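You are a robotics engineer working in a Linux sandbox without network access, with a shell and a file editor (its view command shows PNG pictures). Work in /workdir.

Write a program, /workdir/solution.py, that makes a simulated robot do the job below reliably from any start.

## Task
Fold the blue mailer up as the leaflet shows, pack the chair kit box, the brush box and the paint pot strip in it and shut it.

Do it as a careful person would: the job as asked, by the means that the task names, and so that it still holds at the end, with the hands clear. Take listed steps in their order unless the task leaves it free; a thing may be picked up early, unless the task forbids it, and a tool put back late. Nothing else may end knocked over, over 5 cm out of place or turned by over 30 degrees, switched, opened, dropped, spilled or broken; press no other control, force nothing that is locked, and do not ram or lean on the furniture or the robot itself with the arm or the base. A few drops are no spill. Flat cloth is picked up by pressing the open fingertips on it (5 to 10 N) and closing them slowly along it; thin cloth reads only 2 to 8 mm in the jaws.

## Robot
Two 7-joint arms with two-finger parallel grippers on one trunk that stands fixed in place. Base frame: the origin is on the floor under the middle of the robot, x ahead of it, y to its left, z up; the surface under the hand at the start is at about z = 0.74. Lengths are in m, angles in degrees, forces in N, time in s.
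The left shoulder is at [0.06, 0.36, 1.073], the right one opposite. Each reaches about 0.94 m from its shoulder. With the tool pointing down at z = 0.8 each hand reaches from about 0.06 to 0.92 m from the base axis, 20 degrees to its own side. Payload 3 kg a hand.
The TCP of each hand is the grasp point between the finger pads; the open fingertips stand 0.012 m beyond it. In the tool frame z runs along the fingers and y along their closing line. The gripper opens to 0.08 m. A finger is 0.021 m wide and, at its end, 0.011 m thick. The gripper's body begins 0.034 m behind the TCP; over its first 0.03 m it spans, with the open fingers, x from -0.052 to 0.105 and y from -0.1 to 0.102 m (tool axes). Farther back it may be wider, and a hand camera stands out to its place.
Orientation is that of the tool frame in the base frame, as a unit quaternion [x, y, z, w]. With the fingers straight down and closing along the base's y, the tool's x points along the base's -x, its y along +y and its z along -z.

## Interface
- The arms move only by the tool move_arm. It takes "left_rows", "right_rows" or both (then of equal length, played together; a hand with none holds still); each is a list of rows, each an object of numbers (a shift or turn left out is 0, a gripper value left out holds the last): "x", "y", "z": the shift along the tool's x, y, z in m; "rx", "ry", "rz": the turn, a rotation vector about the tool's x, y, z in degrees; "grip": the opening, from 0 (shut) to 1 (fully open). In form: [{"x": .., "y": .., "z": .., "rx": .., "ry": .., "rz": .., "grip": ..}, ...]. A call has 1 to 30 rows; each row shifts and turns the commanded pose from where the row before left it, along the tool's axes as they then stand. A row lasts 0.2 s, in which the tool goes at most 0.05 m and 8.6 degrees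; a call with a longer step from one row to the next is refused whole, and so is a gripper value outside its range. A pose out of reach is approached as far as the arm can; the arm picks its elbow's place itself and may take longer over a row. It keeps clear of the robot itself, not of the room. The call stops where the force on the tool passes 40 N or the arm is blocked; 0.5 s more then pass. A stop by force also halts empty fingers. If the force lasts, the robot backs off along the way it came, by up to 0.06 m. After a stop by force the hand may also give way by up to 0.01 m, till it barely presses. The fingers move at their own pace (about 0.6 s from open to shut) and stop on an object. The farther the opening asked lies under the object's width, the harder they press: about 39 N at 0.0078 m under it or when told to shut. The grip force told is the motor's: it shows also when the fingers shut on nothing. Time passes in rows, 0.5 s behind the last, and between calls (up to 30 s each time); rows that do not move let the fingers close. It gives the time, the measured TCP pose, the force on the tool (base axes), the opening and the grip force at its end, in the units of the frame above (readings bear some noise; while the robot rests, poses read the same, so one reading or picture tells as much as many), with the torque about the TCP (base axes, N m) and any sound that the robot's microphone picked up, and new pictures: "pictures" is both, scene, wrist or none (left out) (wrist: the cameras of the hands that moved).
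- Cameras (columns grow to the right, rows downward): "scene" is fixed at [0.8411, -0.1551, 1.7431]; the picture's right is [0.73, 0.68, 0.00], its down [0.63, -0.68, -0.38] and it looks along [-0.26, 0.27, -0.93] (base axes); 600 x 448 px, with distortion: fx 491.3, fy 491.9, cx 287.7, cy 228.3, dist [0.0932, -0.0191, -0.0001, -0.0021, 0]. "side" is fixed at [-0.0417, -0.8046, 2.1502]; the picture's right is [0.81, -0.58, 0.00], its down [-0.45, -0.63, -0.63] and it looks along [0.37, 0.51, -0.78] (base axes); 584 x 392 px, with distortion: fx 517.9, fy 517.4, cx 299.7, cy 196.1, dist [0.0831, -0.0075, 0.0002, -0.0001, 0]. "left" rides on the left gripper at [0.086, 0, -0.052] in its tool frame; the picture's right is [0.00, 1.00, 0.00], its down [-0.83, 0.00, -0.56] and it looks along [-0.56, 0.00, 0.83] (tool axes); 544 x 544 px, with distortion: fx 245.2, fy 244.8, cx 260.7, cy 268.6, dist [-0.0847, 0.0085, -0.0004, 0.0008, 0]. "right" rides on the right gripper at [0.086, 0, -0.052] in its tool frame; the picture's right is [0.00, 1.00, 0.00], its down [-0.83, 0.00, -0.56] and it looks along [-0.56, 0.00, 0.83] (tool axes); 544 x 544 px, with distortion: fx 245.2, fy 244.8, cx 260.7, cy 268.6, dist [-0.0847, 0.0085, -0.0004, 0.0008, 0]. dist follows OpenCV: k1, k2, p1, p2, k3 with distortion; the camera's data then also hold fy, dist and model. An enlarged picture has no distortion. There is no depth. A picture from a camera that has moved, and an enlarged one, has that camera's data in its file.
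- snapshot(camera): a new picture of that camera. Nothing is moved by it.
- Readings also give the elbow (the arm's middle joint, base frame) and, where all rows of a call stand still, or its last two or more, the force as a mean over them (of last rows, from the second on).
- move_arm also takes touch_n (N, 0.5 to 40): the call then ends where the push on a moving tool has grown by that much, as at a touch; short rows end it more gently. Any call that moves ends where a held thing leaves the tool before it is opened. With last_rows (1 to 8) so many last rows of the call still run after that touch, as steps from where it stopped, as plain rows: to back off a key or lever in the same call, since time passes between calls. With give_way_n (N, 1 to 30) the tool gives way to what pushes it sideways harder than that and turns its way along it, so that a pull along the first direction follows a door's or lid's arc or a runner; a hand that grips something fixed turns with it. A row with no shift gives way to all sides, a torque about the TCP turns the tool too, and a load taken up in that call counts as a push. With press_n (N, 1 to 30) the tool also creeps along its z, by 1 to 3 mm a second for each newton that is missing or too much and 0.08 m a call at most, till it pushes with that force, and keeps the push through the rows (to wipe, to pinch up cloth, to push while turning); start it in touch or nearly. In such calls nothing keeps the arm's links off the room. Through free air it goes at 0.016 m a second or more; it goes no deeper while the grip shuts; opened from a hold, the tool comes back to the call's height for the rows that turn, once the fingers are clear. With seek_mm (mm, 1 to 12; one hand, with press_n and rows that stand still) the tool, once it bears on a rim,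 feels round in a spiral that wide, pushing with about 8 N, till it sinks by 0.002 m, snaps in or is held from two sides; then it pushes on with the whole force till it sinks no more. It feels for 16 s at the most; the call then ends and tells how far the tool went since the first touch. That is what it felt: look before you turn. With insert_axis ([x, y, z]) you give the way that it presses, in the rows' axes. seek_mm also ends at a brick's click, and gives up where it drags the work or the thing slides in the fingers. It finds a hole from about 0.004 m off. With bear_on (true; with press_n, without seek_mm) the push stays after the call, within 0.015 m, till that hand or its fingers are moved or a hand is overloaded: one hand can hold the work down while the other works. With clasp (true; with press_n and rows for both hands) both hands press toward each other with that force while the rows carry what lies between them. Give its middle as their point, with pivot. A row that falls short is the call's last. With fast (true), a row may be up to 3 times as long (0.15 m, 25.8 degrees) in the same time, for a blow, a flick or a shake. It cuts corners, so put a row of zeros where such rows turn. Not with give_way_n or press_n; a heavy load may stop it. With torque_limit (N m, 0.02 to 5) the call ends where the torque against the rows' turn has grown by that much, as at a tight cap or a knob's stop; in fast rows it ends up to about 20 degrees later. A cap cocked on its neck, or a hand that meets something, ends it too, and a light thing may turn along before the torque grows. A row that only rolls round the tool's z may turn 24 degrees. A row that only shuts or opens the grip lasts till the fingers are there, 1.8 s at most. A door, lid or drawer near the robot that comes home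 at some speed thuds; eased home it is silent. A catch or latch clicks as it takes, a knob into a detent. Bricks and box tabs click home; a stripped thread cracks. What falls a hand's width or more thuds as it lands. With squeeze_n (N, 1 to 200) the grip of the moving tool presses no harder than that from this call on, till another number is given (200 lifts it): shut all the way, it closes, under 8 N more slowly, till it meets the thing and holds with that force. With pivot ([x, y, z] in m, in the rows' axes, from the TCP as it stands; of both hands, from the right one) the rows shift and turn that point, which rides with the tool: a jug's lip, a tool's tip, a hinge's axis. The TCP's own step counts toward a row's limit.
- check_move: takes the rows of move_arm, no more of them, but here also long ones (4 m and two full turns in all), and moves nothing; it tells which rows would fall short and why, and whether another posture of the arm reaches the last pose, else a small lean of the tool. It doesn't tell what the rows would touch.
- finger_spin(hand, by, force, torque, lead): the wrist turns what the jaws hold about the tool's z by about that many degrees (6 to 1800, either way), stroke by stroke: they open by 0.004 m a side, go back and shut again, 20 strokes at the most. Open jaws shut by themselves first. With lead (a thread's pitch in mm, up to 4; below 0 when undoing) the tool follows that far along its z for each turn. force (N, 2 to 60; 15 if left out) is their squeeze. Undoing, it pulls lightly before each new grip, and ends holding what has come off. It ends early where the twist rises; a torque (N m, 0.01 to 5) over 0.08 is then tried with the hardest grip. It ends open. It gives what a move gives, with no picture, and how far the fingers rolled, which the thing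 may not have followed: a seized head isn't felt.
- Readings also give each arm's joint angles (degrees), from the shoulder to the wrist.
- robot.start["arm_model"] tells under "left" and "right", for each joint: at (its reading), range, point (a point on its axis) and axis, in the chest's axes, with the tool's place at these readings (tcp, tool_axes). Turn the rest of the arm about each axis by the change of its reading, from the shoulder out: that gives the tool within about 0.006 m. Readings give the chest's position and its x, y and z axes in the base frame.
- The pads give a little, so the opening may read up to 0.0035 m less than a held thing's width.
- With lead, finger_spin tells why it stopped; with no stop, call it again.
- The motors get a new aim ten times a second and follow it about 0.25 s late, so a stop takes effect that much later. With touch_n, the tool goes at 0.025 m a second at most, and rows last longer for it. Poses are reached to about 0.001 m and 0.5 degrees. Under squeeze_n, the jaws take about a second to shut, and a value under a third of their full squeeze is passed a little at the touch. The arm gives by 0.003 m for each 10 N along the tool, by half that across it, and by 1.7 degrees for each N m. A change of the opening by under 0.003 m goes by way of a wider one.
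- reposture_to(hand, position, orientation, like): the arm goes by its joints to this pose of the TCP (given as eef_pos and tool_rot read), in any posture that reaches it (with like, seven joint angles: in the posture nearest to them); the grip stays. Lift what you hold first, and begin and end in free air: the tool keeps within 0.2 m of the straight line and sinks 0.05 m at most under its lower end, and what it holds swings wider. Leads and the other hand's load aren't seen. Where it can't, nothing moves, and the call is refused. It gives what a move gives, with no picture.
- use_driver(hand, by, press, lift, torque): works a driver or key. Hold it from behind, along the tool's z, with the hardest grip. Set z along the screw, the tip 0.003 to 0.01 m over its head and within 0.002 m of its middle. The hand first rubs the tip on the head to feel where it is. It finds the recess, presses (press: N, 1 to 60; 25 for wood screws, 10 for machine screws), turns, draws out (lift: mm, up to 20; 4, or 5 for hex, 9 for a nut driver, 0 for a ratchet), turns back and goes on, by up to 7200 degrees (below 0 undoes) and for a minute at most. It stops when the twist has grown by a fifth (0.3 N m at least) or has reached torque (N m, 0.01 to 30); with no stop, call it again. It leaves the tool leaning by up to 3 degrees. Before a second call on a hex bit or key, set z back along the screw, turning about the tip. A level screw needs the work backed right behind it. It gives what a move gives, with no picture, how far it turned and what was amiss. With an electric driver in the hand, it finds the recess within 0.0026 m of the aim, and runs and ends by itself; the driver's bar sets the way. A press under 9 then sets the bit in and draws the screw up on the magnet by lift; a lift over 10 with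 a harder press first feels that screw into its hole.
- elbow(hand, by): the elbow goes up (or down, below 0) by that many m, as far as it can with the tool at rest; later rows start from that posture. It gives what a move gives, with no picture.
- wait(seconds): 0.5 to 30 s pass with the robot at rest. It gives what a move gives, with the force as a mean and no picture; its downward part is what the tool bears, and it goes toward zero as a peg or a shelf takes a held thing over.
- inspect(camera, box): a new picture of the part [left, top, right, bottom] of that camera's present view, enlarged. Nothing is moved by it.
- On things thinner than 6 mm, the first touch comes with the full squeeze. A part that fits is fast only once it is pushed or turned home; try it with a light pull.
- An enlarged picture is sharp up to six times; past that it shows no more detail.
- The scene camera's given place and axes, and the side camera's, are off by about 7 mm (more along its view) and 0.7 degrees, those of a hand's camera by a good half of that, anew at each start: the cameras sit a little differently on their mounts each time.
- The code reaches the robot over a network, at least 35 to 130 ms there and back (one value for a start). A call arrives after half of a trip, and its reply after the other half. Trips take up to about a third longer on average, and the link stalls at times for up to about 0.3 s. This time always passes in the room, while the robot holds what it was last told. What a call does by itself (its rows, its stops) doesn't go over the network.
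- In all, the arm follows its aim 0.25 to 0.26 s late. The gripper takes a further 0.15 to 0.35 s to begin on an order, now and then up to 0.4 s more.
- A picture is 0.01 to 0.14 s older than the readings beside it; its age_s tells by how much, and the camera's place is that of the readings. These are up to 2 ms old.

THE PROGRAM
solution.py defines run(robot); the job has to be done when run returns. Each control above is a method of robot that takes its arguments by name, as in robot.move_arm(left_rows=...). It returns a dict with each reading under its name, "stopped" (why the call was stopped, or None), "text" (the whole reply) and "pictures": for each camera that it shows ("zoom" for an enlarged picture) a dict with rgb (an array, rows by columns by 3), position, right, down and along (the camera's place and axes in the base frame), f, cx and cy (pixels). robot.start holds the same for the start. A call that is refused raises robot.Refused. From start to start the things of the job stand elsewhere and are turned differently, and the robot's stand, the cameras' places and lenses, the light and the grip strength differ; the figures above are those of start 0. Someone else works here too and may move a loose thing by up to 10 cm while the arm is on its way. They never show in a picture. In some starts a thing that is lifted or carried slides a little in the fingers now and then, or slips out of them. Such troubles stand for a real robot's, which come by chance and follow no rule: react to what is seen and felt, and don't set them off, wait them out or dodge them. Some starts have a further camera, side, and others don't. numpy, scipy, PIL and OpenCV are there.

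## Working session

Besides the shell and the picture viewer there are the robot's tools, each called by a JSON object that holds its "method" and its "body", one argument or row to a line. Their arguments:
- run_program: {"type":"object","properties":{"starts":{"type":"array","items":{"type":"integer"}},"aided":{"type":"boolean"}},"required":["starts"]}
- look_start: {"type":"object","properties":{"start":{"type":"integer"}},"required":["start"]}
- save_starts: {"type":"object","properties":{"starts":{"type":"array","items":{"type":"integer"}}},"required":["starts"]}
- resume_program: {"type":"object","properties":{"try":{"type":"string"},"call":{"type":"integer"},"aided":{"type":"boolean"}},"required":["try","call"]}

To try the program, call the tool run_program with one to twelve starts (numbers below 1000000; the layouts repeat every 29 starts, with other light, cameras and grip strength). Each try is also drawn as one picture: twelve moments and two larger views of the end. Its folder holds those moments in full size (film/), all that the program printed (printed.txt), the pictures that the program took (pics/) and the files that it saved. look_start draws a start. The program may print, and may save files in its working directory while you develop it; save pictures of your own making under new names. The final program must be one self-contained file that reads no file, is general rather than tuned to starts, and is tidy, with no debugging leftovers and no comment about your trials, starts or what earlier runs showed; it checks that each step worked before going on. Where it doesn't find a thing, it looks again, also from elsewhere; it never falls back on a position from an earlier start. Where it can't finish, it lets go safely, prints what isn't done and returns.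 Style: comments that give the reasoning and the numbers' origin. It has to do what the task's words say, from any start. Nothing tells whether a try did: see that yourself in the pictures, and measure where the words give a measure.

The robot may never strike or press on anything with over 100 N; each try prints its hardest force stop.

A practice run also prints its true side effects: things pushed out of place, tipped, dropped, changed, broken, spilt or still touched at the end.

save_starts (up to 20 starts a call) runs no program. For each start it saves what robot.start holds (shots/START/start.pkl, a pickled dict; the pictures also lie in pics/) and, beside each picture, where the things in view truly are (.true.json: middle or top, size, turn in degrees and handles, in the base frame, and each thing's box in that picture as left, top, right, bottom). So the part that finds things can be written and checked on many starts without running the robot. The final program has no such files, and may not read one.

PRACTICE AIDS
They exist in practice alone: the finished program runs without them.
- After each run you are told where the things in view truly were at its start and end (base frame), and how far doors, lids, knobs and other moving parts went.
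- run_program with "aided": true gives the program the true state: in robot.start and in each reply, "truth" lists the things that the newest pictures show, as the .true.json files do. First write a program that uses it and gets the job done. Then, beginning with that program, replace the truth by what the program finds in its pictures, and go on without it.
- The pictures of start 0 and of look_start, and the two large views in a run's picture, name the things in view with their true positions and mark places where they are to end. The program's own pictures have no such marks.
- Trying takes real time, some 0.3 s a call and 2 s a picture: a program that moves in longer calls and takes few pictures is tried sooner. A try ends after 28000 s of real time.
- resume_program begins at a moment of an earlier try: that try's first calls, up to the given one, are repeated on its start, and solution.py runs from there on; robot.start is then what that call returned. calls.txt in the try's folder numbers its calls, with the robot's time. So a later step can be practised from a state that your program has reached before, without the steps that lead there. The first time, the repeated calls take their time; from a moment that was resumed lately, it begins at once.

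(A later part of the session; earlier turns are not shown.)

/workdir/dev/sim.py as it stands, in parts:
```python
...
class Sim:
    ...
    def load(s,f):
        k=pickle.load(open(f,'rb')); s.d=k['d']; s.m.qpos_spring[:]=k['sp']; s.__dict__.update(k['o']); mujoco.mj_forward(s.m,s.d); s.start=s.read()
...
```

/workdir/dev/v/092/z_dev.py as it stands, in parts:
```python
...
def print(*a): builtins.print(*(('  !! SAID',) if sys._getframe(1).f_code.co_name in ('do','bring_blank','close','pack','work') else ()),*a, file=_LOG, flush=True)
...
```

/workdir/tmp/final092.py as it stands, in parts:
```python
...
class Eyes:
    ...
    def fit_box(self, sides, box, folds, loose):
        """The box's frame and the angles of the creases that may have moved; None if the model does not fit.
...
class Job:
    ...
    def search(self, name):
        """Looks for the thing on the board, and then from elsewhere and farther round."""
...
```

{"method": "run_program", "body": {
  "starts": [87,74,82,68],
  "aided": true
}}

```text
start 87: the program ran to its end; ended at 611 s after 375 calls; force stops 0; side effects: none; picture: runs/093_start87/film.png
truly, at the start (base frame, m): blue mailer middle [0.581, 0.227, 0.741], turned -117.0 degrees; chair kit box middle [0.658, -0.268, 0.76], turned -43.0 degrees; blue mailer inside top [0.585, 0.225, 0.743], turned -117.0 degrees; brush box middle [0.716, -0.206, 0.76], turned -43.0 degrees; paint pot strip middle [0.767, -0.151, 0.76], turned -43.0 degrees; blue mailer left front ear middle [0.555, 0.36, 0.741], turned to -0.0 degrees (shut 90.0, open 0.0); blue mailer left outer wall middle [0.636, 0.336, 0.741], turned to -0.0 degrees (shut 90.0, open 0.0); blue mailer front wall middle [0.506, 0.265, 0.741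], turned to 0.0 degrees (shut 90.0, open 0.0); blue mailer left wall top middle [0.653, 0.369, 0.741], turned to -0.0 degrees (shut 90.0, open 0.0); blue mailer left back ear middle [0.704, 0.285, 0.741], turned to 0.0 degrees (shut 90.0, open 0.0); blue mailer left inner wall middle [0.669, 0.401, 0.741], turned to -0.0 degrees (shut 90.0, open 0.0); blue mailer back wall middle [0.657, 0.189, 0.741], turned to -0.0 degrees (shut 90.0, open 0.0); blue mailer right front ear middle [0.458, 0.168, 0.741], turned to -0.0 degrees (shut 90.0, open 0.0); blue mailer right outer wall middle [0.527, 0.118, 0.741], turned to -0.0 degrees (shut 90.0, open 0.0); blue mailer left lid wing middle [0.777, 0.242, 0.741], turned to 0.0 degrees (shut 90.0, open 0.0); blue mailer lid middle [0.732, 0.151, 0.741], turned to -0.0 degrees (shut 90.0, open 0.0)
truly, at the end (base frame, m): blue mailer middle [0.526, 0.138, 0.741], turned -89.0 degrees; chair kit box middle [0.658, -0.268, 0.76], turned -43.0 degrees; blue mailer inside top [0.53, 0.138, 0.743], turned -89.0 degrees; brush box middle [0.716, -0.206, 0.76], turned -43.0 degrees; paint pot strip middle [0.767, -0.151, 0.76], turned -43.0 degrees; blue mailer right wall top middle [0.528, 0.052, 0.808], turned to 93.2 degrees (shut 90.0, open 0.0); blue mailer right lid wing middle [0.626, 0.038, 0.837], turned to 0.8 degrees (shut 90.0, open 0.0); blue mailer left wall top middle [0.525, 0.223, 0.808], turned to 93.3 degrees (shut 90.0, open 0.0); blue mailer left lid wing middle [0.623, 0.241, 0.837], turned to -1.2 degrees (shut 90.0, open 0.0); blue mailer tuck flap middle [0.671, 0.14, 0.896], turned to 42.6 degrees (shut 90.0, open 0.0); blue mailer right outer wall middle [0.528, 0.049, 0.775], turned to 89.6 degrees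 (shut 90.0, open 0.0); blue mailer right front ear middle [0.497, 0.052, 0.775], turned to 89.4 degrees (shut 90.0, open 0.0); blue mailer right inner wall middle [0.528, 0.056, 0.775], turned to 86.1 degrees (shut 90.0, open 0.0); blue mailer left front ear middle [0.494, 0.222, 0.775], turned to 89.4 degrees (shut 90.0, open 0.0); blue mailer left outer wall middle [0.525, 0.226, 0.775], turned to 89.6 degrees (shut 90.0, open 0.0); blue mailer left inner wall middle [0.525, 0.219, 0.775], turned to 86.1 degrees (shut 90.0, open 0.0)
truly, parts that move: blue mailer left front ear turns from 90 (shut) to 0 (open) degrees: -0 at the start, -33.2 to 90 on the way, 89.4 at the end; blue mailer left outer wall turns from 90 (shut) to 0 (open) degrees: -0 at the start, -0.1 to 90.4 on the way, 89.6 at the end; blue mailer front wall turns from 90 (shut) to 0 (open) degrees: 0 at the start, -14 to 150.9 on the way, 85.9 at the end; blue mailer left wall top turns from 90 (shut) to 0 (open) degrees: -0 at the start, -0 to 94.9 on the way, 93.3 at the end; blue mailer left back ear turns from 90 (shut) to 0 (open) degrees: 0 at the start, 0 to 91.1 on the way, 89.4 at the end; blue mailer left inner wall turns from 90 (shut) to 0 (open) degrees: -0 at the start, -0 to 110.4 on the way, 86.1 at the end; blue mailer back wall turns from 90 (shut) to 0 (open) degrees: -0 at the start, -0 to 132.6 on the way, 84.5 at the end; blue mailer right front ear turns from 90 (shut) to 0 (open) degrees: -0 at the start, -33.2 to 90.3 on the way, 89.4 at the end

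start 74: the program ran to its end; ended at 612 s after 378 calls; force stops 0; side effects: none; picture: runs/093_start74/film.png
truly, at the start (base frame, m): blue mailer middle [0.524, 0.085, 0.741], turned -100.0 degrees; chair kit box middle [0.709, -0.304, 0.76], turned 108.0 degrees; blue mailer inside top [0.528, 0.084, 0.743], turned -100.0 degrees; brush box middle [0.628, -0.331, 0.76], turned 108.0 degrees; paint pot strip middle [0.557, -0.354, 0.76], turned 108.0 degrees; packing board middle [0.628, -0.331, 0.746], turned 108.0 degrees; blue mailer front wall middle [0.44, 0.099, 0.741], turned to 0.0 degrees (shut 90.0, open 0.0); blue mailer right front ear middle [0.424, -0.007, 0.741], turned to -0.0 degrees (shut 90.0, open 0.0); blue mailer right outer wall middle [0.504, -0.035, 0.741], turned to -0.0 degrees (shut 90.0, open 0.0); blue mailer left front ear middle [0.459, 0.205, 0.741], turned to -0.0 degrees (shut 90.0, open 0.0); blue mailer back wall middle [0.608, 0.071, 0.741], turned to -0.0 degrees (shut 90.0, open 0.0); blue mailer left outer wall middle [0.544, 0.205, 0.741], turned to -0.0 degrees (shut 90.0, open 0.0); blue mailer right wall top middle [0.498, -0.072, 0.741], turned to -0.0 degrees (shut 90.0, open 0.0); blue mailer right inner wall middle [0.492, -0.107, 0.741], turned to -0.0 degrees (shut 90.0, open 0.0); blue mailer right back ear middle [0.588, -0.035, 0.741], turned to 0.0 degrees (shut 90.0, open 0.0); blue mailer left back ear middle [0.624, 0.177, 0.741], turned to 0.0 degrees (shut 90.0, open 0.0)
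truly, at the end (base frame, m): blue mailer middle [0.548, 0.129, 0.741], turned -90.0 degrees; chair kit box middle [0.709, -0.304, 0.76], turned 108.0 degrees; blue mailer inside top [0.552, 0.129, 0.743], turned -90.0 degrees; brush box middle [0.628, -0.331, 0.76], turned 108.0 degrees; paint pot strip middle [0.557, -0.354, 0.76], turned 108.0 degrees; blue mailer right wall top middle [0.548, 0.044, 0.808], turned to 93.5 degrees (shut 90.0, open 0.0); blue mailer right lid wing middle [0.646, 0.028, 0.837], turned to 0.2 degrees (shut 90.0, open 0.0); blue mailer left wall top middle [0.547, 0.215, 0.808], turned to 93.7 degrees (shut 90.0, open 0.0); blue mailer left lid wing middle [0.646, 0.231, 0.836], turned to -1.2 degrees (shut 90.0, open 0.0); blue mailer tuck flap middle [0.693, 0.13, 0.895], turned to 42.6 degrees (shut 90.0, open 0.0); blue mailer right front ear middle [0.517, 0.044, 0.775], turned to 89.4 degrees (shut 90.0, open 0.0); blue mailer right outer wall middle [0.548, 0.041, 0.775], turned to 89.6 degrees (shut 90.0, open 0.0); blue mailer right inner wall middle [0.548, 0.048, 0.775], turned to 85.8 degrees (shut 90.0, open 0.0); blue mailer left outer wall middle [0.547, 0.218, 0.775], turned to 89.6 degrees (shut 90.0, open 0.0); blue mailer left front ear middle [0.517, 0.214, 0.775], turned to 89.4 degrees (shut 90.0, open 0.0); blue mailer left inner wall middle [0.547, 0.211, 0.775], turned to 85.7 degrees (shut 90.0, open 0.0)
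truly, parts that move: blue mailer front wall turns from 90 (shut) to 0 (open) degrees: 0 at the start, -11.9 to 150.9 on the way, 86.3 at the end; blue mailer right front ear turns from 90 (shut) to 0 (open) degrees: -0 at the start, -33.3 to 91.4 on the way, 89.4 at the end; blue mailer right outer wall turns from 90 (shut) to 0 (open) degrees: -0 at the start, -0.1 to 90.4 on the way, 89.6 at the end; blue mailer left front ear turns from 90 (shut) to 0 (open) degrees: -0 at the start, -33.3 to 90 on the way, 89.4 at the end; blue mailer back wall turns from 90 (shut) to 0 (open) degrees: -0 at the start, -0 to 134.7 on the way, 84.6 at the end; blue mailer left outer wall turns from 90 (shut) to 0 (open) degrees: -0 at the start, -0.1 to 90.4 on the way, 89.6 at the end; blue mailer right wall top turns from 90 (shut) to 0 (open) degrees: -0 at the start, -0 to 97 on the way, 93.5 at the end; blue mailer right inner wall turns from 90 (shut) to 0 (open) degrees: -0 at the start, -0 to 104 on the way, 85.8 at the end

start 82: the program ran to its end; ended at 626 s after 358 calls; force stops 2, the hardest at 40 N; side effects: none; picture: runs/093_start82/film.png
truly, at the start (base frame, m): blue mailer middle [0.649, 0.098, 0.741], turned 44.0 degrees; chair kit box middle [0.598, -0.403, 0.76], turned -9.0 degrees; blue mailer inside top [0.647, 0.1, 0.743], turned 44.0 degrees; brush box middle [0.611, -0.319, 0.76], turned -9.0 degrees; paint pot strip middle [0.623, -0.245, 0.76], turned -9.0 degrees; packing board middle [0.611, -0.319, 0.746], turned -9.0 degrees; blue mailer back wall middle [0.59, 0.159, 0.741], turned to -0.0 degrees (shut 90.0, open 0.0); blue mailer lid middle [0.533, 0.219, 0.741], turned to -0.0 degrees (shut 90.0,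 open 0.0); blue mailer left back ear middle [0.514, 0.083, 0.741], turned to 0.0 degrees (shut 90.0, open 0.0); blue mailer left lid wing middle [0.46, 0.148, 0.741], turned to 0.0 degrees (shut 90.0, open 0.0); blue mailer tuck flap middle [0.477, 0.276, 0.741], turned to -0.0 degrees (shut 90.0, open 0.0); blue mailer right lid wing middle [0.606, 0.289, 0.741], turned to 0.0 degrees (shut 90.0, open 0.0); blue mailer right back ear middle [0.669, 0.232, 0.741], turned to 0.0 degrees (shut 90.0, open 0.0); blue mailer left outer wall middle [0.561, 0.013, 0.741], turned to -0.0 degrees (shut 90.0, open 0.0); blue mailer left wall top middle [0.535, -0.012, 0.741], turned to -0.0 degrees (shut 90.0, open 0.0); blue mailer right outer wall middle [0.737, 0.182, 0.741], turned to -0.0 degrees (shut 90.0, open 0.0)
truly, at the end (base frame, m): blue mailer middle [0.531, 0.131, 0.741], turned -90.0 degrees; chair kit box middle [0.598, -0.403, 0.76], turned -9.0 degrees; blue mailer inside top [0.535, 0.131, 0.743], turned -90.0 degrees; brush box middle [0.611, -0.319, 0.76], turned -9.0 degrees; paint pot strip middle [0.623, -0.245, 0.76], turned -9.0 degrees; blue mailer right wall top middle [0.531, 0.045, 0.808], turned to 93.5 degrees (shut 90.0, open 0.0); blue mailer left wall top middle [0.531, 0.216, 0.808], turned to 94.3 degrees (shut 90.0, open 0.0); blue mailer right lid wing middle [0.63, 0.029, 0.835], turned to 0.9 degrees (shut 90.0, open 0.0); blue mailer left lid wing middle [0.63, 0.232, 0.834], turned to -1.2 degrees (shut 90.0, open 0.0); blue mailer tuck flap middle [0.679, 0.131, 0.891], turned to 44.7 degrees (shut 90.0, open 0.0); blue mailer right front ear middle [0.5, 0.045, 0.775], turned to 89.4 degrees (shut 90.0, open 0.0); blue mailer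 right outer wall middle [0.531, 0.042, 0.775], turned to 89.6 degrees (shut 90.0, open 0.0); blue mailer left front ear middle [0.5, 0.216, 0.775], turned to 89.4 degrees (shut 90.0, open 0.0); blue mailer left outer wall middle [0.531, 0.219, 0.775], turned to 89.6 degrees (shut 90.0, open 0.0); blue mailer right inner wall middle [0.531, 0.049, 0.775], turned to 85.9 degrees (shut 90.0, open 0.0); blue mailer left inner wall middle [0.531, 0.212, 0.775], turned to 85.1 degrees (shut 90.0, open 0.0)
truly, parts that move: blue mailer back wall turns from 90 (shut) to 0 (open) degrees: -0 at the start, -0 to 137.6 on the way, 85.1 at the end; blue mailer lid turns from 90 (shut) to 0 (open) degrees: -0 at the start, -100.2 to 0.4 on the way, -52.7 at the end; blue mailer left back ear turns from 90 (shut) to 0 (open) degrees: 0 at the start, -2.5 to 90.1 on the way, 89.4 at the end; blue mailer left lid wing turns from 90 (shut) to 0 (open) degrees: 0 at the start, -5.5 to 1.2 on the way, -1.2 at the end; blue mailer tuck flap turns from 90 (shut) to 0 (open) degrees: -0 at the start, -22.2 to 82.2 on the way, 44.7 at the end; blue mailer right lid wing turns from 90 (shut) to 0 (open) degrees: 0 at the start, 0 to 1.4 on the way, 0.9 at the end; blue mailer right back ear turns from 90 (shut) to 0 (open) degrees: 0 at the start, -2.5 to 90.1 on the way, 89.4 at the end; blue mailer left outer wall turns from 90 (shut) to 0 (open) degrees: -0 at the start, -0.1 to 90.4 on the way, 89.6 at the end

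start 68: the program ran to its end; ended at 470 s after 264 calls; force stops 0; side effects: none; picture: runs/093_start68/film.png
truly, at the start (base frame, m): blue mailer middle [0.528, 0.199, 0.741], turned -50.0 degrees; chair kit box middle [0.535, -0.094, 0.76], turned -112.0 degrees; blue mailer inside top [0.531, 0.202, 0.743], turned -50.0 degrees; brush box middle [0.614, -0.126, 0.76], turned -112.0 degrees; paint pot strip middle [0.683, -0.155, 0.76], turned -112.0 degrees; packing board middle [0.614, -0.126, 0.746], turned -112.0 degrees; blue mailer back wall middle [0.593, 0.254, 0.741], turned to -0.0 degrees (shut 90.0, open 0.0); blue mailer left back ear middle [0.523, 0.335, 0.741], turned to 0.0 degrees (shut 90.0, open 0.0); blue mailer lid middle [0.657, 0.307, 0.741], turned to -0.0 degrees (shut 90.0, open 0.0); blue mailer right inner wall middle [0.653, 0.05, 0.741], turned to -0.0 degrees (shut 90.0, open 0.0); blue mailer left lid wing middle [0.592, 0.385, 0.741], turned to 0.0 degrees (shut 90.0, open 0.0); blue mailer left outer wall middle [0.45, 0.293, 0.741], turned to -0.0 degrees (shut 90.0, open 0.0); blue mailer right back ear middle [0.661, 0.17, 0.741], turned to 0.0 degrees (shut 90.0, open 0.0); blue mailer right front ear middle [0.533, 0.063, 0.741], turned to -0.0 degrees (shut 90.0, open 0.0); blue mailer right wall top middle [0.63, 0.077, 0.741], turned to -0.0 degrees (shut 90.0, open 0.0); blue mailer left wall top middle [0.426, 0.321, 0.741], turned to -0.0 degrees (shut 90.0, open 0.0)
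truly, at the end (base frame, m): blue mailer middle [0.55, 0.138, 0.741], turned -90.0 degrees; chair kit box middle [0.513, -0.147, 0.76], turned -99.0 degrees; blue mailer inside top [0.554, 0.138, 0.743], turned -90.0 degrees; brush box middle [0.596, -0.158, 0.76], turned -97.0 degrees; paint pot strip middle [0.67, -0.168, 0.76], turned -98.0 degrees; blue mailer right wall top middle [0.549, 0.053, 0.808], turned to 93.5 degrees (shut 90.0, open 0.0); blue mailer left wall top middle [0.55, 0.223, 0.808], turned to 93.4 degrees (shut 90.0, open 0.0); blue mailer right lid wing middle [0.648, 0.036, 0.836], turned to -0.4 degrees (shut 90.0, open 0.0); blue mailer left lid wing middle [0.65, 0.239, 0.835], turned to -1.2 degrees (shut 90.0, open 0.0); blue mailer tuck flap middle [0.697, 0.137, 0.893], turned to 43.4 degrees (shut 90.0, open 0.0); blue mailer right outer wall middle [0.549, 0.05, 0.775], turned to 89.6 degrees (shut 90.0, open 0.0); blue mailer right front ear middle [0.518, 0.053, 0.775], turned to 89.4 degrees (shut 90.0, open 0.0); blue mailer left outer wall middle [0.55, 0.227, 0.775], turned to 89.6 degrees (shut 90.0, open 0.0); blue mailer left front ear middle [0.519, 0.223, 0.775], turned to 89.4 degrees (shut 90.0, open 0.0); blue mailer right inner wall middle [0.549, 0.057, 0.775], turned to 85.9 degrees (shut 90.0, open 0.0); blue mailer left inner wall middle [0.55, 0.22, 0.775], turned to 85.9 degrees (shut 90.0, open 0.0)
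truly, parts that move: blue mailer back wall turns from 90 (shut) to 0 (open) degrees: -0 at the start, -0 to 135.1 on the way, 84.5 at the end; blue mailer left back ear turns from 90 (shut) to 0 (open) degrees: 0 at the start, -0.8 to 91.2 on the way, 89.4 at the end; blue mailer lid turns from 90 (shut) to 0 (open) degrees: -0 at the start, -97.8 to 0.5 on the way, -50.8 at the end; blue mailer right inner wall turns from 90 (shut) to 0 (open) degrees: -0 at the start, -0 to 110.6 on the way, 85.9 at the end; blue mailer left lid wing turns from 90 (shut) to 0 (open) degrees: 0 at the start, -1.5 to 0.7 on the way, -1.2 at the end; blue mailer left outer wall turns from 90 (shut) to 0 (open) degrees: -0 at the start, -0.1 to 90.4 on the way, 89.6 at the end; blue mailer right back ear turns from 90 (shut) to 0 (open) degrees: 0 at the start, -0.8 to 91.1 on the way, 89.4 at the end; blue mailer right front ear turns from 90 (shut) to 0 (open) degrees: -0 at the start, -36.6 to 92 on the way, 89.4 at the end
```

```bash
cd /workdir; cp tmp/final092.py solution.py; dev/sm 093; for s in 87 74; do echo == $s; grep -E "SEE|roll_in|press_home|roll_side|heard" runs/093_start$s/log.txt | sed -E 's/ q\[[^]]*\]//g; s/ \|.*//' | awk '/^#/{printf "%s",$0;next}{print}' | sed -E 's/SEE//; s/roll_in|press_home|roll_side//' | cut -c1-150 | head -$([ $s = 87 ] && echo 76 || echo 20); done
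```

```text
== 093_start68
FAIL Done() [('work', 1864), ('stop', 1971)]
== 093_start74
FAIL Done() [('work', 1864), ('stop', 1971)]
== 093_start82
  !! stopped in row 5 (right hand): the force on the tool passed its limit at 40 N
  !! SAID Sliding the blank: stopped in row 5 (right hand): the force on the tool passed its limit at 40 N.
  !! stopped in row 25 (left hand): the force on the tool passed its limit at 40 N
  !! SAID Sliding the blank: stopped in row 25 (left hand): the force on the tool passed its limit at 40 N.
  !! stopped in row 18 (right hand): the held thing left the tool; the commanded pose is now the measured one
FAIL Done() [('work', 1864), ('stop', 1971)]
== 093_start87
FAIL Done() [('work', 1864), ('stop', 1971)]
== 87
#139  R[99.5,-4.8,79.5] F[1,0,0] g79.8 g23/0 BW=90 FW=85 RBE=89 RFE=88 RIW=22 ROW=80 RWT=44
#141  R[81.7,-3.5,55.5] F[2,1,3] g40.3 g22/2 BW=91 FW=85 RBE=90 RFE=90 RIW=37 ROW=90 RWT=80
#143  R[74.8,-3.9,42.7] F[2,-1,2] g32.6 g23/1 BW=91 FW=86 RBE=90 RFE=90 RIW=50 ROW=90 RWT=98
#145  R[74.8,-4.0,38.9] F[0,2,2] g32.5 g23/1 BW=91 FW=86 RBE=90 RFE=90 RIW=52 ROW=90 RWT=98
#147  R[74.7,-4.4,34.3] F[4,-5,16] g32.5 g23/2 BW=91 FW=86 RBE=90 RFE=90 RIW=55 ROW=90 RWT=98
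#149  R[77.3,-4.7,35.7] F[2,0,-1] g27.1 g23/2 BW=91 FW=86 RBE=90 RFE=90 RIW=60 ROW=90 RWT=98
#151  R[80.7,-5.1,37.6] F[2,-1,0] g23.6 g23/7 BW=91 FW=86 RBE=89 RFE=89 RIW=66 ROW=89 RWT=96
#153  R[82.6,-3.7,38.3] F[-2,-1,-1] g20.5 g23/13 BW=91 FW=86 RBE=90 RFE=89 RIW=79 ROW=90 RWT=86
#155  R[84.9,-3.8,39.5] F[-1,0,1] g17.4 g22/16 BW=91 FW=86 RBE=90 RFE=89 RIW=90 ROW=90 RWT=79
#157  R[85.0,-3.9,39.4] F[-1,1,1] g17.3 g23/16 BW=91 FW=86 RBE=90 RFE=89 RIW=90 ROW=90 RWT=79
#159  R[85.0,-4.5,39.3] F[0,1,2] g17.7 g23/6 BW=91 FW=86 RBE=90 RFE=89 RIW=91 ROW=90 RWT=78
#161  R[84.5,-3.9,37.9] F[0,1,6] g17.6 g23/6 BW=91 FW=86 RBE=90 RFE=90 RIW=92 ROW=90 RWT=78
#163  R[84.5,-4.1,36.5] F[-1,-2,14] g17.9 g23/6 BW=91 FW=86 RBE=90 RFE=90 RIW=92 ROW=90 RWT=77
#165  R[83.7,-2.3,34.1] F[0,2,22] g18.8 g23/6 BW=91 FW=86 RBE=90 RFE=90 RIW=92 ROW=90 RWT=78
#167  R[83.3,-3.3,37.0] F[1,1,2] g28.4 g23/0 BW=91 FW=86 RBE=89 RFE=89 RIW=90 ROW=89 RWT=79
#169  R[83.5,-2.7,36.1] F[1,-2,6] g28.4 g23/0 BW=91 FW=86 RBE=89 RFE=89 RIW=89 ROW=89 RWT=80
#171  R[83.1,-2.3,34.6] F[7,-9,28] g28.4 g23/0 BW=91 FW=86 RBE=89 RFE=89 RIW=89 ROW=89 RWT=80
#173  R[85.1,-3.6,36.1] F[1,0,4] g80.1 g23/0 BW=91 FW=86 RBE=89 RFE=89 RIW=59 ROW=88 RWT=83
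#175  R[115.7,-6.9,178.0] F[-1,0,-1] g80.1 g23/0 BW=92 RBE=87 RFE=85 RIW=53 ROW=51 RWT=57
#206  R[97.6,-5.3,80.3] F[1,0,0] g80.1 g23/0 BW=89 FW=86 RBE=86 RFE=85 RIW=53 ROW=58 RWT=57
#208  R[83.1,-5.0,55.6] F[0,0,1] g40.0 g23/1 BW=89 FW=85 RBE=89 RFE=89 RIW=58 ROW=88 RWT=65
#210  R[76.0,-4.5,42.0] F[1,0,0] g31.7 g23/1 BW=89 FW=85 RBE=89 RFE=89 RIW=74 ROW=89 RWT=79
#212  R[74.9,-4.5,36.4] F[1,-1,4] g31.8 g23/0 BW=89 FW=85 RBE=90 RFE=89 RIW=72 ROW=90 RWT=82
#214  R[74.3,-4.2,34.9] F[1,-3,14] g32.3 g22/2 BW=89 FW=85 RBE=90 RFE=90 RIW=61 ROW=90 RWT=93
#216  R[77.1,-4.2,36.4] F[0,0,-1] g26.7 g23/1 BW=89 FW=85 RBE=90 RFE=89 RIW=71 ROW=90 RWT=88
#218  R[79.9,-3.7,38.8] F[3,1,1] g19.7 g23/3 BW=89 FW=85 RBE=90 RFE=90 RIW=86 ROW=90 RWT=81
#220  R[82.3,-3.9,38.9] F[-2,2,2] g17.1 g23/8 BW=89 FW=85 RBE=90 RFE=89 RIW=92 ROW=90 RWT=78
#222  R[85.6,-4.2,38.9] F[0,-1,-1] g9.9#223 press_home R[85.6,-3.9,39.1] F[1,1,-1] g10.0 g23/1 BW=89 FW=85 RBE=90 RFE=89 RIW=100 ROW=90 RWT=80
#225  R[85.3,-3.6,38.7] F[1,0,0] g9.1  !! heard: click
 g23/20 BW=89 FW=85 RBE=90 RFE=90 RIW=100 ROW=90 RWT=81
#227  R[85.0,-3.9,38.5] F[1,0,0] g9.1 g23/5 BW=89 FW=85 RBE=90 RFE=90 RIW=100 ROW=90 RWT=81
#229  R[84.9,-3.8,38.4] F[2,-1,6] g9.2 g23/5 BW=89 FW=85 RBE=90 RFE=90 RIW=99 ROW=90 RWT=81
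#231  R[84.7,-3.3,35.5] F[1,1,12] g9.2 g23/5 BW=89 FW=85 RBE=90 RFE=90 RIW=94 ROW=90 RWT=86
#233  R[84.3,-3.1,34.3] F[7,-7,28] g10.0 g23/6 BW=89 FW=85 RBE=90 RFE=90 RIW=86 ROW=90 RWT=94
#235  R[84.9,-3.2,35.8] F[1,0,1] g28.3 g23/0 BW=89 FW=85 RBE=90 RFE=89 RIW=85 ROW=90 RWT=94
#237  R[84.3,-2.8,35.6] F[1,-2,6] g28.3 g23/0 BW=89 FW=85 RBE=90 RFE=90 RIW=85 ROW=90 RWT=94
#239  R[83.3,-2.6,33.9] F[5,-7,26] g28.3 g23/0 BW=89 FW=85 RBE=90 RFE=90 RIW=85 ROW=90 RWT=94
#241  R[85.7,-3.7,35.7] F[-2,1,4] g79.8 g23/0 BW=89 FW=85 RBE=89 RFE=89 RIW=85 ROW=90 RWT=94
#243  R[117.1,-4.5,178.2] F[0,1,0] g79.8 g23/0 BW=89 RBE=89 RFE=89 RIW=85 ROW=90 RWT=94
#279  L[-97.3,-4.7,79.2] F[-1,0,1] g79.6 g0/23 FW=90 LBE=88 LFE=89 LIW=10 LOW=79 LWT=56 RBE=89 RFE=90 RIW=86 ROW=90 RWT=93
#281  L[-82.7,-4.4,57.0] F[0,0,2] g40.9 g1/23 FW=90 LBE=89 LFE=89 LIW=18 LOW=89 LWT=93 RBE=89 RFE=90 RIW=86 ROW=90 RWT=93
#286  L[-74.5,-4.7,42.3] F[0,0,3] g32.2 g1/0 BW=85 FW=86 LBE=90 LFE=89 LIW=55 LOW=90 LWT=95 RIW=86 RWT=93
#288  L[-74.5,-4.4,38.2] F[-1,0,3] g32.2 g0/0 BW=85 FW=86 LBE=89 LFE=89 LIW=57 LOW=90 LWT=95 RFE=89 RIW=86
#290  L[-74.2,-4.5,34.8] F[-1,-4,16] g32.2 g1/0 BW=85 FW=86 LBE=91 LFE=90 LIW=59 LOW=90 LWT=94 RFE=89 RIW=86
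#292  L[-77.5,-5.2,37.7] F[0,0,1] g27.1 g1/0 BW=85 FW=86 LBE=89 LFE=89 LIW=63 LOW=90 LWT=95 RFE=89 RIW=86
#294  L[-79.3,-3.9,39.3] F[-1,1,0] g22.1 g4/0 BW=85 FW=86 LBE=89 LFE=89 LIW=72 LOW=89 LWT=92 RFE=89 RIW=86
#296  L[-83.1,-4.1,39.2] F[1,0,2] g18.9 g12/0 BW=85 FW=86 LBE=89 LFE=89 LIW=83 LOW=89 LWT=84 RFE=89 RIW=86
#298  L[-85.3,-3.3,39.4] F[0,0,2] g16.1 g18/0 BW=85 FW=86 LBE=90 LFE=90 LIW=94 LOW=90 LWT=76 RFE=89 RIW=86
#300  L[-84.8,-3.9,38.7] F[0,0,2] g15.9 g16/0 BW=85 FW=86 LBE=90 LFE=90 LIW=97 LOW=90 LWT=74 RFE=89 RIW=86
#302  L[-85.5,-4.8,39.1] F[0,0,1] g15.1 g4/0 BW=85 FW=86 LBE=90 LFE=90 LIW=100 LOW=90 LWT=73 RFE=89 RIW=86
#304  L[-85.5,-4.6,38.0] F[-2,-2,5] g15.0 g4/0 BW=85 FW=86 LBE=90 LFE=90 LIW=100 LOW=90 LWT=72 RFE=89 RIW=86
#306  L[-85.3,-4.1,36.2] F[-2,-4,15] g15.1 g4/0 BW=85 FW=86 LBE=90 LFE=90 LIW=100 LOW=90 LWT=72 RFE=89 RIW=86
#308  L[-85.3,-2.3,34.4] F[-1,-7,31] g15.8 g6/0 BW=85 FW=86 LBE=90 LFE=90 LIW=100 LOW=90 LWT=73 RFE=89 RIW=86
#310  L[-85.7,-1.9,37.5] F[0,0,2] g28.1 g0/0 BW=85 FW=86 LBE=89 LFE=89 LIW=99 LOW=89 LWT=74 RFE=89 RIW=86
#312  L[-85.8,-1.4,36.5] F[0,-1,6] g28.1 g0/0 BW=85 FW=86 LBE=89 LFE=89 LIW=98 LOW=89 LWT=74 RFE=89 RIW=86
#314  L[-85.7,-0.9,34.1] F[-1,-10,29] g28.1 g0/0 BW=84 FW=86 LBE=89 LFE=89 LIW=98 LOW=89 LWT=74 RFE=89 RIW=86
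#316  L[-85.8,-4.0,37.7] F[0,-1,1] g80.3 g0/0 BW=84 FW=86 LBE=89 LFE=89 LIW=98 LOW=89 LWT=74 RFE=89 RIW=86
#318  L[-114.3,-1.5,182.2] F[0,0,1] g80.3 g0/0 BW=84 FW=86 LBE=89 LFE=89 LIW=98 LOW=89 LWT=74 RWT=93
#330  L[-97.9,-4.0,79.5] F[-1,0,0] g80.3 g0/23 FW=90 LBE=83 LFE=87 LIW=58 LOW=56 LWT=54 RBE=89 RFE=90 RIW=86 ROW=90 RWT=93
#332  L[-83.8,-3.6,57.2] F[-1,0,1] g39.9 g0/23 FW=90 LBE=89 LFE=89 LIW=60 LOW=86 LWT=60 RBE=89 RFE=89 RIW=86 ROW=90 RWT=93
#337  L[-76.2,-3.9,42.7] F[1,1,0] g31.4 g0/0 BW=85 FW=86 LBE=89 LFE=89 LIW=79 LOW=88 LWT=74 RIW=86 RWT=93
#339  L[-76.2,-3.8,37.0] F[-1,0,3] g31.9 g1/0 BW=85 FW=86 LBE=89 LFE=89 LIW=78 LOW=88 LWT=78 RFE=89 RIW=86
#341  L[-75.9,-3.4,34.9] F[0,-3,13] g32.0 g0/0 BW=85 FW=86 LBE=89 LFE=89 LIW=62 LOW=89 LWT=93 RFE=89 RIW=86
#343  L[-77.3,-6.5,37.6] F[1,0,1] g26.9 g1/0 BW=84 FW=86 LBE=89 LFE=89 LIW=80 LOW=89 LWT=80 RFE=89 RIW=86
#345  L[-79.7,-3.9,38.6] F[0,0,0] g20.8 g1/0 BW=84 FW=86 LBE=89 LFE=89 LIW=86 LOW=89 LWT=81 RFE=89 RIW=86
#347  L[-82.8,-3.3,38.7] F[0,0,2] g15.8 g3/0 BW=84 FW=86 LBE=90 LFE=90 LIW=97 LOW=90 LWT=74 RFE=89 RIW=86
#349  L[-84.9,-3.5,39.3] F[0,0,1] g11.2 g3/0 BW=84 FW=86 LBE=90 LFE=90 LIW=108 LOW=90 LWT=70 RFE=89 RIW=86
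#351  L[-85.7,-4.2,39.1] F[0,2,0] g8.8 g24/0 BW=84 FW=86 LBE=90 LFE=90 LIW=110 LOW=90 LWT=70 RFE=89 RIW=86
#353  L[-85.6,-2.8,39.2] F[1,0,-1] g9.3 g6/0 BW=84 FW=86 LBE=90 LFE=90 LIW=110 LOW=90 LWT=70 RFE=89 RIW=86
#355  L[-85.4,-2.6,38.3] F[-1,-1,5] g9.4 g6/0 BW=84 FW=86 LBE=90 LFE=90 LIW=103 LOW=90 LWT=78 RFE=89 RIW=86
#357  L[-85.2,-2.2,35.5] F[0,-3,15] g9.5  !! heard: click
 g6/0 BW=84 FW=86 LBE=89 LFE=89 LIW=95 LOW=90 LWT=86 RFE=89 RIW=86
#359  L[-85.0,-1.8,34.4] F[-2,-5,28] g9.5 g6/0 BW=84 FW=86 LBE=90 LFE=90 LIW=87 LOW=90 LWT=93 RFE=89 RIW=86
#361  L[-85.4,-1.6,35.6] F[-1,-1,1] g28.5 g0/0 BW=84 FW=86 LBE=89 LFE=89 LIW=86 LOW=90 LWT=93 RFE=89 RIW=86
#363  L[-85.2,-1.6,35.3] F[0,-1,6] g28.5 g0/0 BW=84 FW=86 LBE=89 LFE=89 LIW=86 LOW=90 LWT=93 RFE=89 RIW=86
#365  L[-84.4,-1.3,34.4] F[-2,-7,29] g28.5 g0/0 BW=84 FW=86 LBE=90 LFE=90 LIW=86 LOW=90 LWT=93 RFE=89 RIW=86
== 74
#137  R[98.4,-4.3,80.5] F[0,0,0] g80.0 g24/0 BW=90 FW=84 RBE=89 RFE=88 RIW=21 ROW=79 RWT=45
#139  R[81.6,-4.0,56.2] F[0,0,2] g39.6 g23/1 BW=91 FW=84 RBE=90 RFE=90 RIW=35 ROW=90 RWT=82
#141  R[75.3,-3.7,41.4] F[0,0,0] g30.1 g23/2 BW=91 FW=85 RBE=90 RFE=90 RIW=57 ROW=90 RWT=96
#143  R[74.7,-4.0,35.9] F[-2,-1,0] g32.3 g23/2 BW=91 FW=86 RBE=89 RFE=89 RIW=56 ROW=89 RWT=97
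#145  R[75.4,-2.9,34.2] F[6,-4,15] g31.9 g23/0 BW=91 FW=86 RBE=90 RFE=91 RIW=60 ROW=90 RWT=96
#147  R[77.1,-5.5,35.9] F[0,-1,-1] g27.0 g23/1 BW=91 FW=86 RBE=89 RFE=89 RIW=62 ROW=89 RWT=97
#149  R[79.3,-4.6,37.4] F[0,0,-1] g23.2 g23/8 BW=91 FW=86 RBE=89 RFE=89 RIW=68 ROW=89 RWT=94
#151  R[82.6,-3.8,38.6] F[-3,0,2] g20.4 g23/14 BW=91 FW=86 RBE=89 RFE=89 RIW=78 ROW=89 RWT=87
#153  R[85.2,-3.5,39.5] F[-1,-1,3] g14.7 g23/15 BW=91 FW=86 RBE=89 RFE=89 RIW=99 ROW=89 RWT=74
#155  R[85.3,-3.5,39.5] F[-1,0,4] g13.8 g23/14 BW=91 FW=86 RBE=90 RFE=89 RIW=100 ROW=90 RWT=73
#157  R[85.3,-3.8,39.0] F[-1,0,4] g13.9 g23/5 BW=91 FW=86 RBE=89 RFE=89 RIW=101 ROW=90 RWT=73
#159  R[85.1,-3.6,38.3] F[-1,1,4] g13.9 g23/4 BW=91 FW=86 RBE=89 RFE=89 RIW=101 ROW=90 RWT=72
#161  R[84.6,-3.2,36.0] F[-3,2,14] g14.3 g23/6 BW=91 FW=86 RBE=89 RFE=89 RIW=101 ROW=90 RWT=72
#163  R[83.9,-0.3,34.3] F[-2,7,24] g15.0 g24/7 BW=91 FW=86 RBE=89 RFE=89 RIW=101 ROW=90 RWT=73
#165  R[84.7,-0.1,37.2] F[-2,0,2] g28.7 g23/0 BW=91 FW=86 RBE=89 RFE=89 RIW=101 ROW=90 RWT=72
#167  R[85.0,0.0,36.8] F[2,-2,6] g28.7 g23/0 BW=91 FW=86 RBE=89 RFE=89 RIW=100 ROW=90 RWT=73
#169  R[83.9,0.9,34.3] F[4,-5,28] g28.7 g24/0 BW=91 FW=86 RBE=90 RFE=90 RIW=101 ROW=90 RWT=72
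#171  R[84.9,-0.1,36.6] F[-2,2,6] g79.7 g23/0 BW=91 FW=86 RBE=89 RFE=89 RIW=100 ROW=89 RWT=73
#173  R[114.7,-5.9,177.6] F[0,0,-1] g79.7 g23/0 BW=91 RBE=89 RFE=89 RIW=100 ROW=89 RWT=73
#204  R[98.7,-3.9,80.2] F[0,0,-1] g79.9 g23/0 BW=91 FW=85 RBE=87 RFE=85 RIW=59 ROW=57 RWT=55
```

```bash
cd /workdir; for s in 68 82 74; do echo == $s; grep -E "SEE|press_home|heard" runs/093_start$s/log.txt | python3 -c "
import sys,re
o='';k=0
for l in sys.stdin:
    if l[0]=='#': g=re.search(r' g([\d.]+)',l).group(1); k+=1
    elif 'heard' in l: o+='*'
    elif k:
        if 3<=k<=7 or k==10: o+=f' [{g} {l.split()[1][1:]}]'
        if k==13: print(o); o='';k=0
"; done; python3 - <<'E'
import glob,pickle,re
for f in sorted(glob.glob('/workdir/runs/093_start68/look*.pkl')):
    T=pickle.load(open(f,'rb'))['truth']
    print(f.split('/')[-1][4:-4], [(n[:5],T[n]['centre'][:2],T[n]['yaw']) for n in ('brush box','packing board') if n in T])
E
```

```text
== 68
 [27.3 29/1] [23.6 29/9] [20.1 29/19] [14.1 29/17] [8.7 29/30]* [9.5 29/6]
 [31.3 1/0] [26.8 1/0] [22.3 5/0] [19.1 14/0] [12.8 13/0] [9.8 6/0]*
== 82
 [27.7 25/2] [23.3 25/6] [18.7 25/14] [13.3 25/12] [8.8 25/25]* [9.4 25/5]
 [32.1 1/0] [30.5 1/0] [21.6 2/0] [17.5 9/0] [9.1 24/0]*
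== 74
 [27.0 23/1] [23.2 23/8] [20.4 23/14] [14.7 23/15] [13.8 23/14] [14.3 23/6]
 [32.5 24/2] [27.1 23/0] [21.2 23/0] [16.0 23/2] [9.6 23/5]*
 [28.6 23/0] [28.6 23/0] [28.6 23/0] [28.6 0/23] [28.6 0/23] [28.6 1/0] [32.1 1/0] [32.1 1/0] [27.5 0/0] [21.9 4/0] [16.0 16/0]
 [28.2 0/0] [28.2 0/0] [28.2 0/0] [28.2 0/0] [28.2 0/22] [28.2 1/23] [28.2 1/0] [32.2 1/0] [32.1 1/0] [27.3 0/0]
001_look_down [('brush', [0.614, -0.126], -112.0), ('packi', [0.614, -0.126], -112.0)]
002_look_round [('brush', [0.614, -0.126], -112.0)]
003_look_round [('brush', [0.614, -0.126], -112.0)]
004_blank_still_at [('brush', [0.614, -0.126], -112.0)]
005_look_round [('brush', [0.614, -0.126], -112.0)]
006_fit_box [('brush', [0.614, -0.126], -112.0)]
007_fit_box [('brush', [0.614, -0.126], -112.0)]
008_fit_box [('brush', [0.614, -0.126], -112.0)]
009_fit_box [('brush', [0.614, -0.126], -112.0)]
010_fit_box [('brush', [0.596, -0.158], -97.0)]
011_fit_box [('brush', [0.596, -0.158], -97.0)]
012_fit_box [('brush', [0.596, -0.158], -97.0)]
013_fit_box [('brush', [0.596, -0.158], -97.0)]
014_fit_box [('brush', [0.596, -0.158], -97.0)]
015_fit_box [('brush', [0.596, -0.158], -97.0)]
016_fit_box [('brush', [0.596, -0.158], -97.0)]
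```

```bash
cd /workdir; awk '/LOOK 9 /,/LOOK 10 /' runs/093_start68/log.txt | sed -E 's/ q\[[^]]*\]//g' | cut -c1-150; grep -E "SURVEY|^FIT" runs/093_start68/log.txt | cut -c1-60; cat dev/src/d_plan.py | sed -n '/^def area/,$p' | head -60; grep -n -A14 "^def best_place" dev/src/d_plan.py; python3 - <<'E'
import glob,pickle,re,numpy as np
for d in sorted(glob.glob('/workdir/runs/08[7]_*')+glob.glob('/workdir/runs/07[567]_*')+glob.glob('/workdir/runs/093_*')):
    P=[]
    for f in sorted(glob.glob(d+'/look*fit_box.pkl')):
        T=pickle.load(open(f,'rb'))['truth']
        if 'packing board' in T: P.append((f[-15:-12],*T['packing board']['centre'][:2],T['packing board']['yaw']))
        elif 'brush box' in T and len(P)<14: P.append((f[-15:-12],*T['brush box']['centre'][:2],T['brush box']['yaw']))
    m=[(b[0],round(1000*np.hypot(b[1]-a[1],b[2]-a[2])),b[3]-a[3]) for a,b in zip(P[:12],P[1:12]) if np.hypot(b[1]-a[1],b[2]-a[2])>0.002]
    if m: print(d[-11:],m)
E
```

```text
LOOK 9 fit_box: BW=48 FW=90 LFE=-15 RBE=81 RFE=84 | 529 233 -90.0
FIT 1s 530 234 -90.2 err [ 0.6  0.6 -0.2] FW=92(90) BW=47(48) L=-50 TF=45 RFE=83(84) RBE=80(81)
#111 make_room L[-57.7,-50.3,59.2] F[-1,0,0] g2.8
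#112 make_room L[-57.0,-50.0,59.1] F[0,0,0] g2.8
#113 bear_down L[-57.1,-49.9,57.8] F[0,-1,5] g2.8
#114 bear_down L[-57.0,-49.5,57.8] F[1,-1,9] g2.8
#115 raise_side R[263.4,-28.2,58.0] F[0,-1,0] g0.0
#116 raise_side L[-58.6,-37.2,108.7] F[0,1,0] g2.8
#117 raise_side R[198.4,-0.2,85.3] F[3,0,-1] g0.0
#118 raise_side L[-57.2,-51.9,59.4] F[-3,1,2] g2.9 R[165.9,-21.8,87.1] F[1,1,-1] g0.0
#119 bear_down L[-57.7,-51.7,58.3] F[-2,0,2] g2.9
#120 bear_down L[-57.6,-51.8,58.1] F[-2,-1,10] g2.9
#121 raise_side R[92.0,-12.4,102.6] F[1,0,0] g0.0
#122 raise_side R[64.4,-13.2,81.7] F[-1,1,4] g0.0
#123 raise_side R[227.4,-11.9,150.2] F[0,0,0] g0.0
#124 raise_side R[239.6,-19.0,230.2] F[0,0,1] g0.0
#125 look R[139.9,-21.8,295.6] F[-1,0,0] g79.4
LOOK 10 fit_box: BW=54 FW=90 LFE=-15 RBE=81 RFE=85 ROW=44 | 475 159 -102.0
SURVEY edge 396 at 529 200 -50 board 615 -126 68
FIT 1s 496 243 -89.1 err [ 0.3  1.2 -0.1] FW=79(79) BW=48(49
FIT 2s 496 243 -88.9 err [1.2 1.  0.1] FW=79(79) BW=61(61) L
FIT 2s 497 243 -88.3 err [ 0.4  0.3 -0.3] FW=86(86) BW=59 L=
FIT 1s 530 234 -90.2 err [ 0.6  0.6 -0.2] FW=92(90) BW=47(48
FIT 1s 477 161 -101.9 err [1.5 2.2 0.1] FW=88(90) BW=52(54) 
FIT 2s 481 165 -96.0 err [1.1 1.3 0. ] FW=86 BW=53 L=-49 TF=
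FIT 1s 474 165 -96.1 err [ 1.4  0.9 -0.1] FW=87(86) BW=88(89
FIT 5s 479 164 -96.0 err [ 0.7  1.8 -0. ] FW=86 BW=90 L=-46(
FIT 1s 548 140 -90.1 err [ 1.4  1.9 -0.1] FW=91(90) BW=85(84
FIT 2s 550 137 -90.3 err [ 1.1 -0.5 -0.3] FW=87(90) BW=84(84
FIT 5s 551 139 -90.4 err [ 0.6  0.8 -0.4] FW=92 BW=84 L=-51 
def area(side, x0, x1, y0, y1, high=False):
    """Points round a rectangle on one side of the box; a high one may lie over the board."""
    corners = [(x, y, high) for x, y in rectangle(side * x0, side * x1, y0, y1)]
    return np.array(between(corners + corners[:1], 10))


def best_place(clearance, xs, yaws, points, hands=()):
    """The frame near (545, 130), where both arms get all round the box, in which these points of the
    table are clear and the hands reach these (side, pose).  Also gives the cost of any frame.
    """
    def cost(x, y, yaw):
        places, spin = np.stack(np.broadcast_arrays(x, y), -1), rot(Z, yaw)[:2, :2]
        total = np.linalg.norm(places - (545, 130), axis=-1) + 4 * abs(wrap(yaw + 90))
        spots = places[..., None, :] + points[:, :2] @ spin.T
        room = np.where(points[:, 2], clearance(spots, tall=True), clearance(spots))
        total = total + 10 * np.maximum(8 - room.min(-1), 0)
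        for side, pose in hands:
            wrist = pose.back(WRIST).p
            level = np.linalg.norm(places + spin @ wrist[:2] - SHOULDER[side], axis=-1)
            total = total + 20 * np.maximum(np.hypot(level, SHOULDER_HEIGHT - wrist[2]) - REACH + 10, 0)
        return total

    xs, ys = np.asarray(xs, float), np.arange(10.0, 420.0, 6.0)
    costs = np.array([cost(xs[:, None], ys, yaw) for yaw in yaws])
    k, i, j = np.unravel_index(costs.argmin(), costs.shape)
    return Frame(xs[i], ys[j], yaws[k]), lambda frame: cost(np.array([frame.x]), frame.y, frame.yaw)[0]
112:def best_place(clearance, xs, yaws, points, hands=()):
113-    """The frame near (545, 130), where both arms get all round the box, in which these points of the
114-    table are clear and the hands reach these (side, pose).  Also gives the cost of any frame.
115-    """
116-    def cost(x, y, yaw):
117-        places, spin = np.stack(np.broadcast_arrays(x, y), -1), rot(Z, yaw)[:2, :2]
118-        total = np.linalg.norm(places - (545, 130), axis=-1) + 4 * abs(wrap(yaw + 90))
119-        spots = places[..., None, :] + points[:, :2] @ spin.T
120-        room = np.where(points[:, 2], clearance(spots, tall=True), clearance(spots))
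121-        total = total + 10 * np.maximum(8 - room.min(-1), 0)
122-        for side, pose in hands:
123-            wrist = pose.back(WRIST).p
124-            level = np.linalg.norm(places + spin @ wrist[:2] - SHOULDER[side], axis=-1)
125-            total = total + 20 * np.maximum(np.hypot(level, SHOULDER_HEIGHT - wrist[2]) - REACH + 10, 0)
126-        return total
076_start39 [('011', 36, 14.0)]
077_start47 [('014', 12, 5.0)]
087_start76 [('012', 12, 5.0)]
093_start68 [('010', 37, 15.0)]
```

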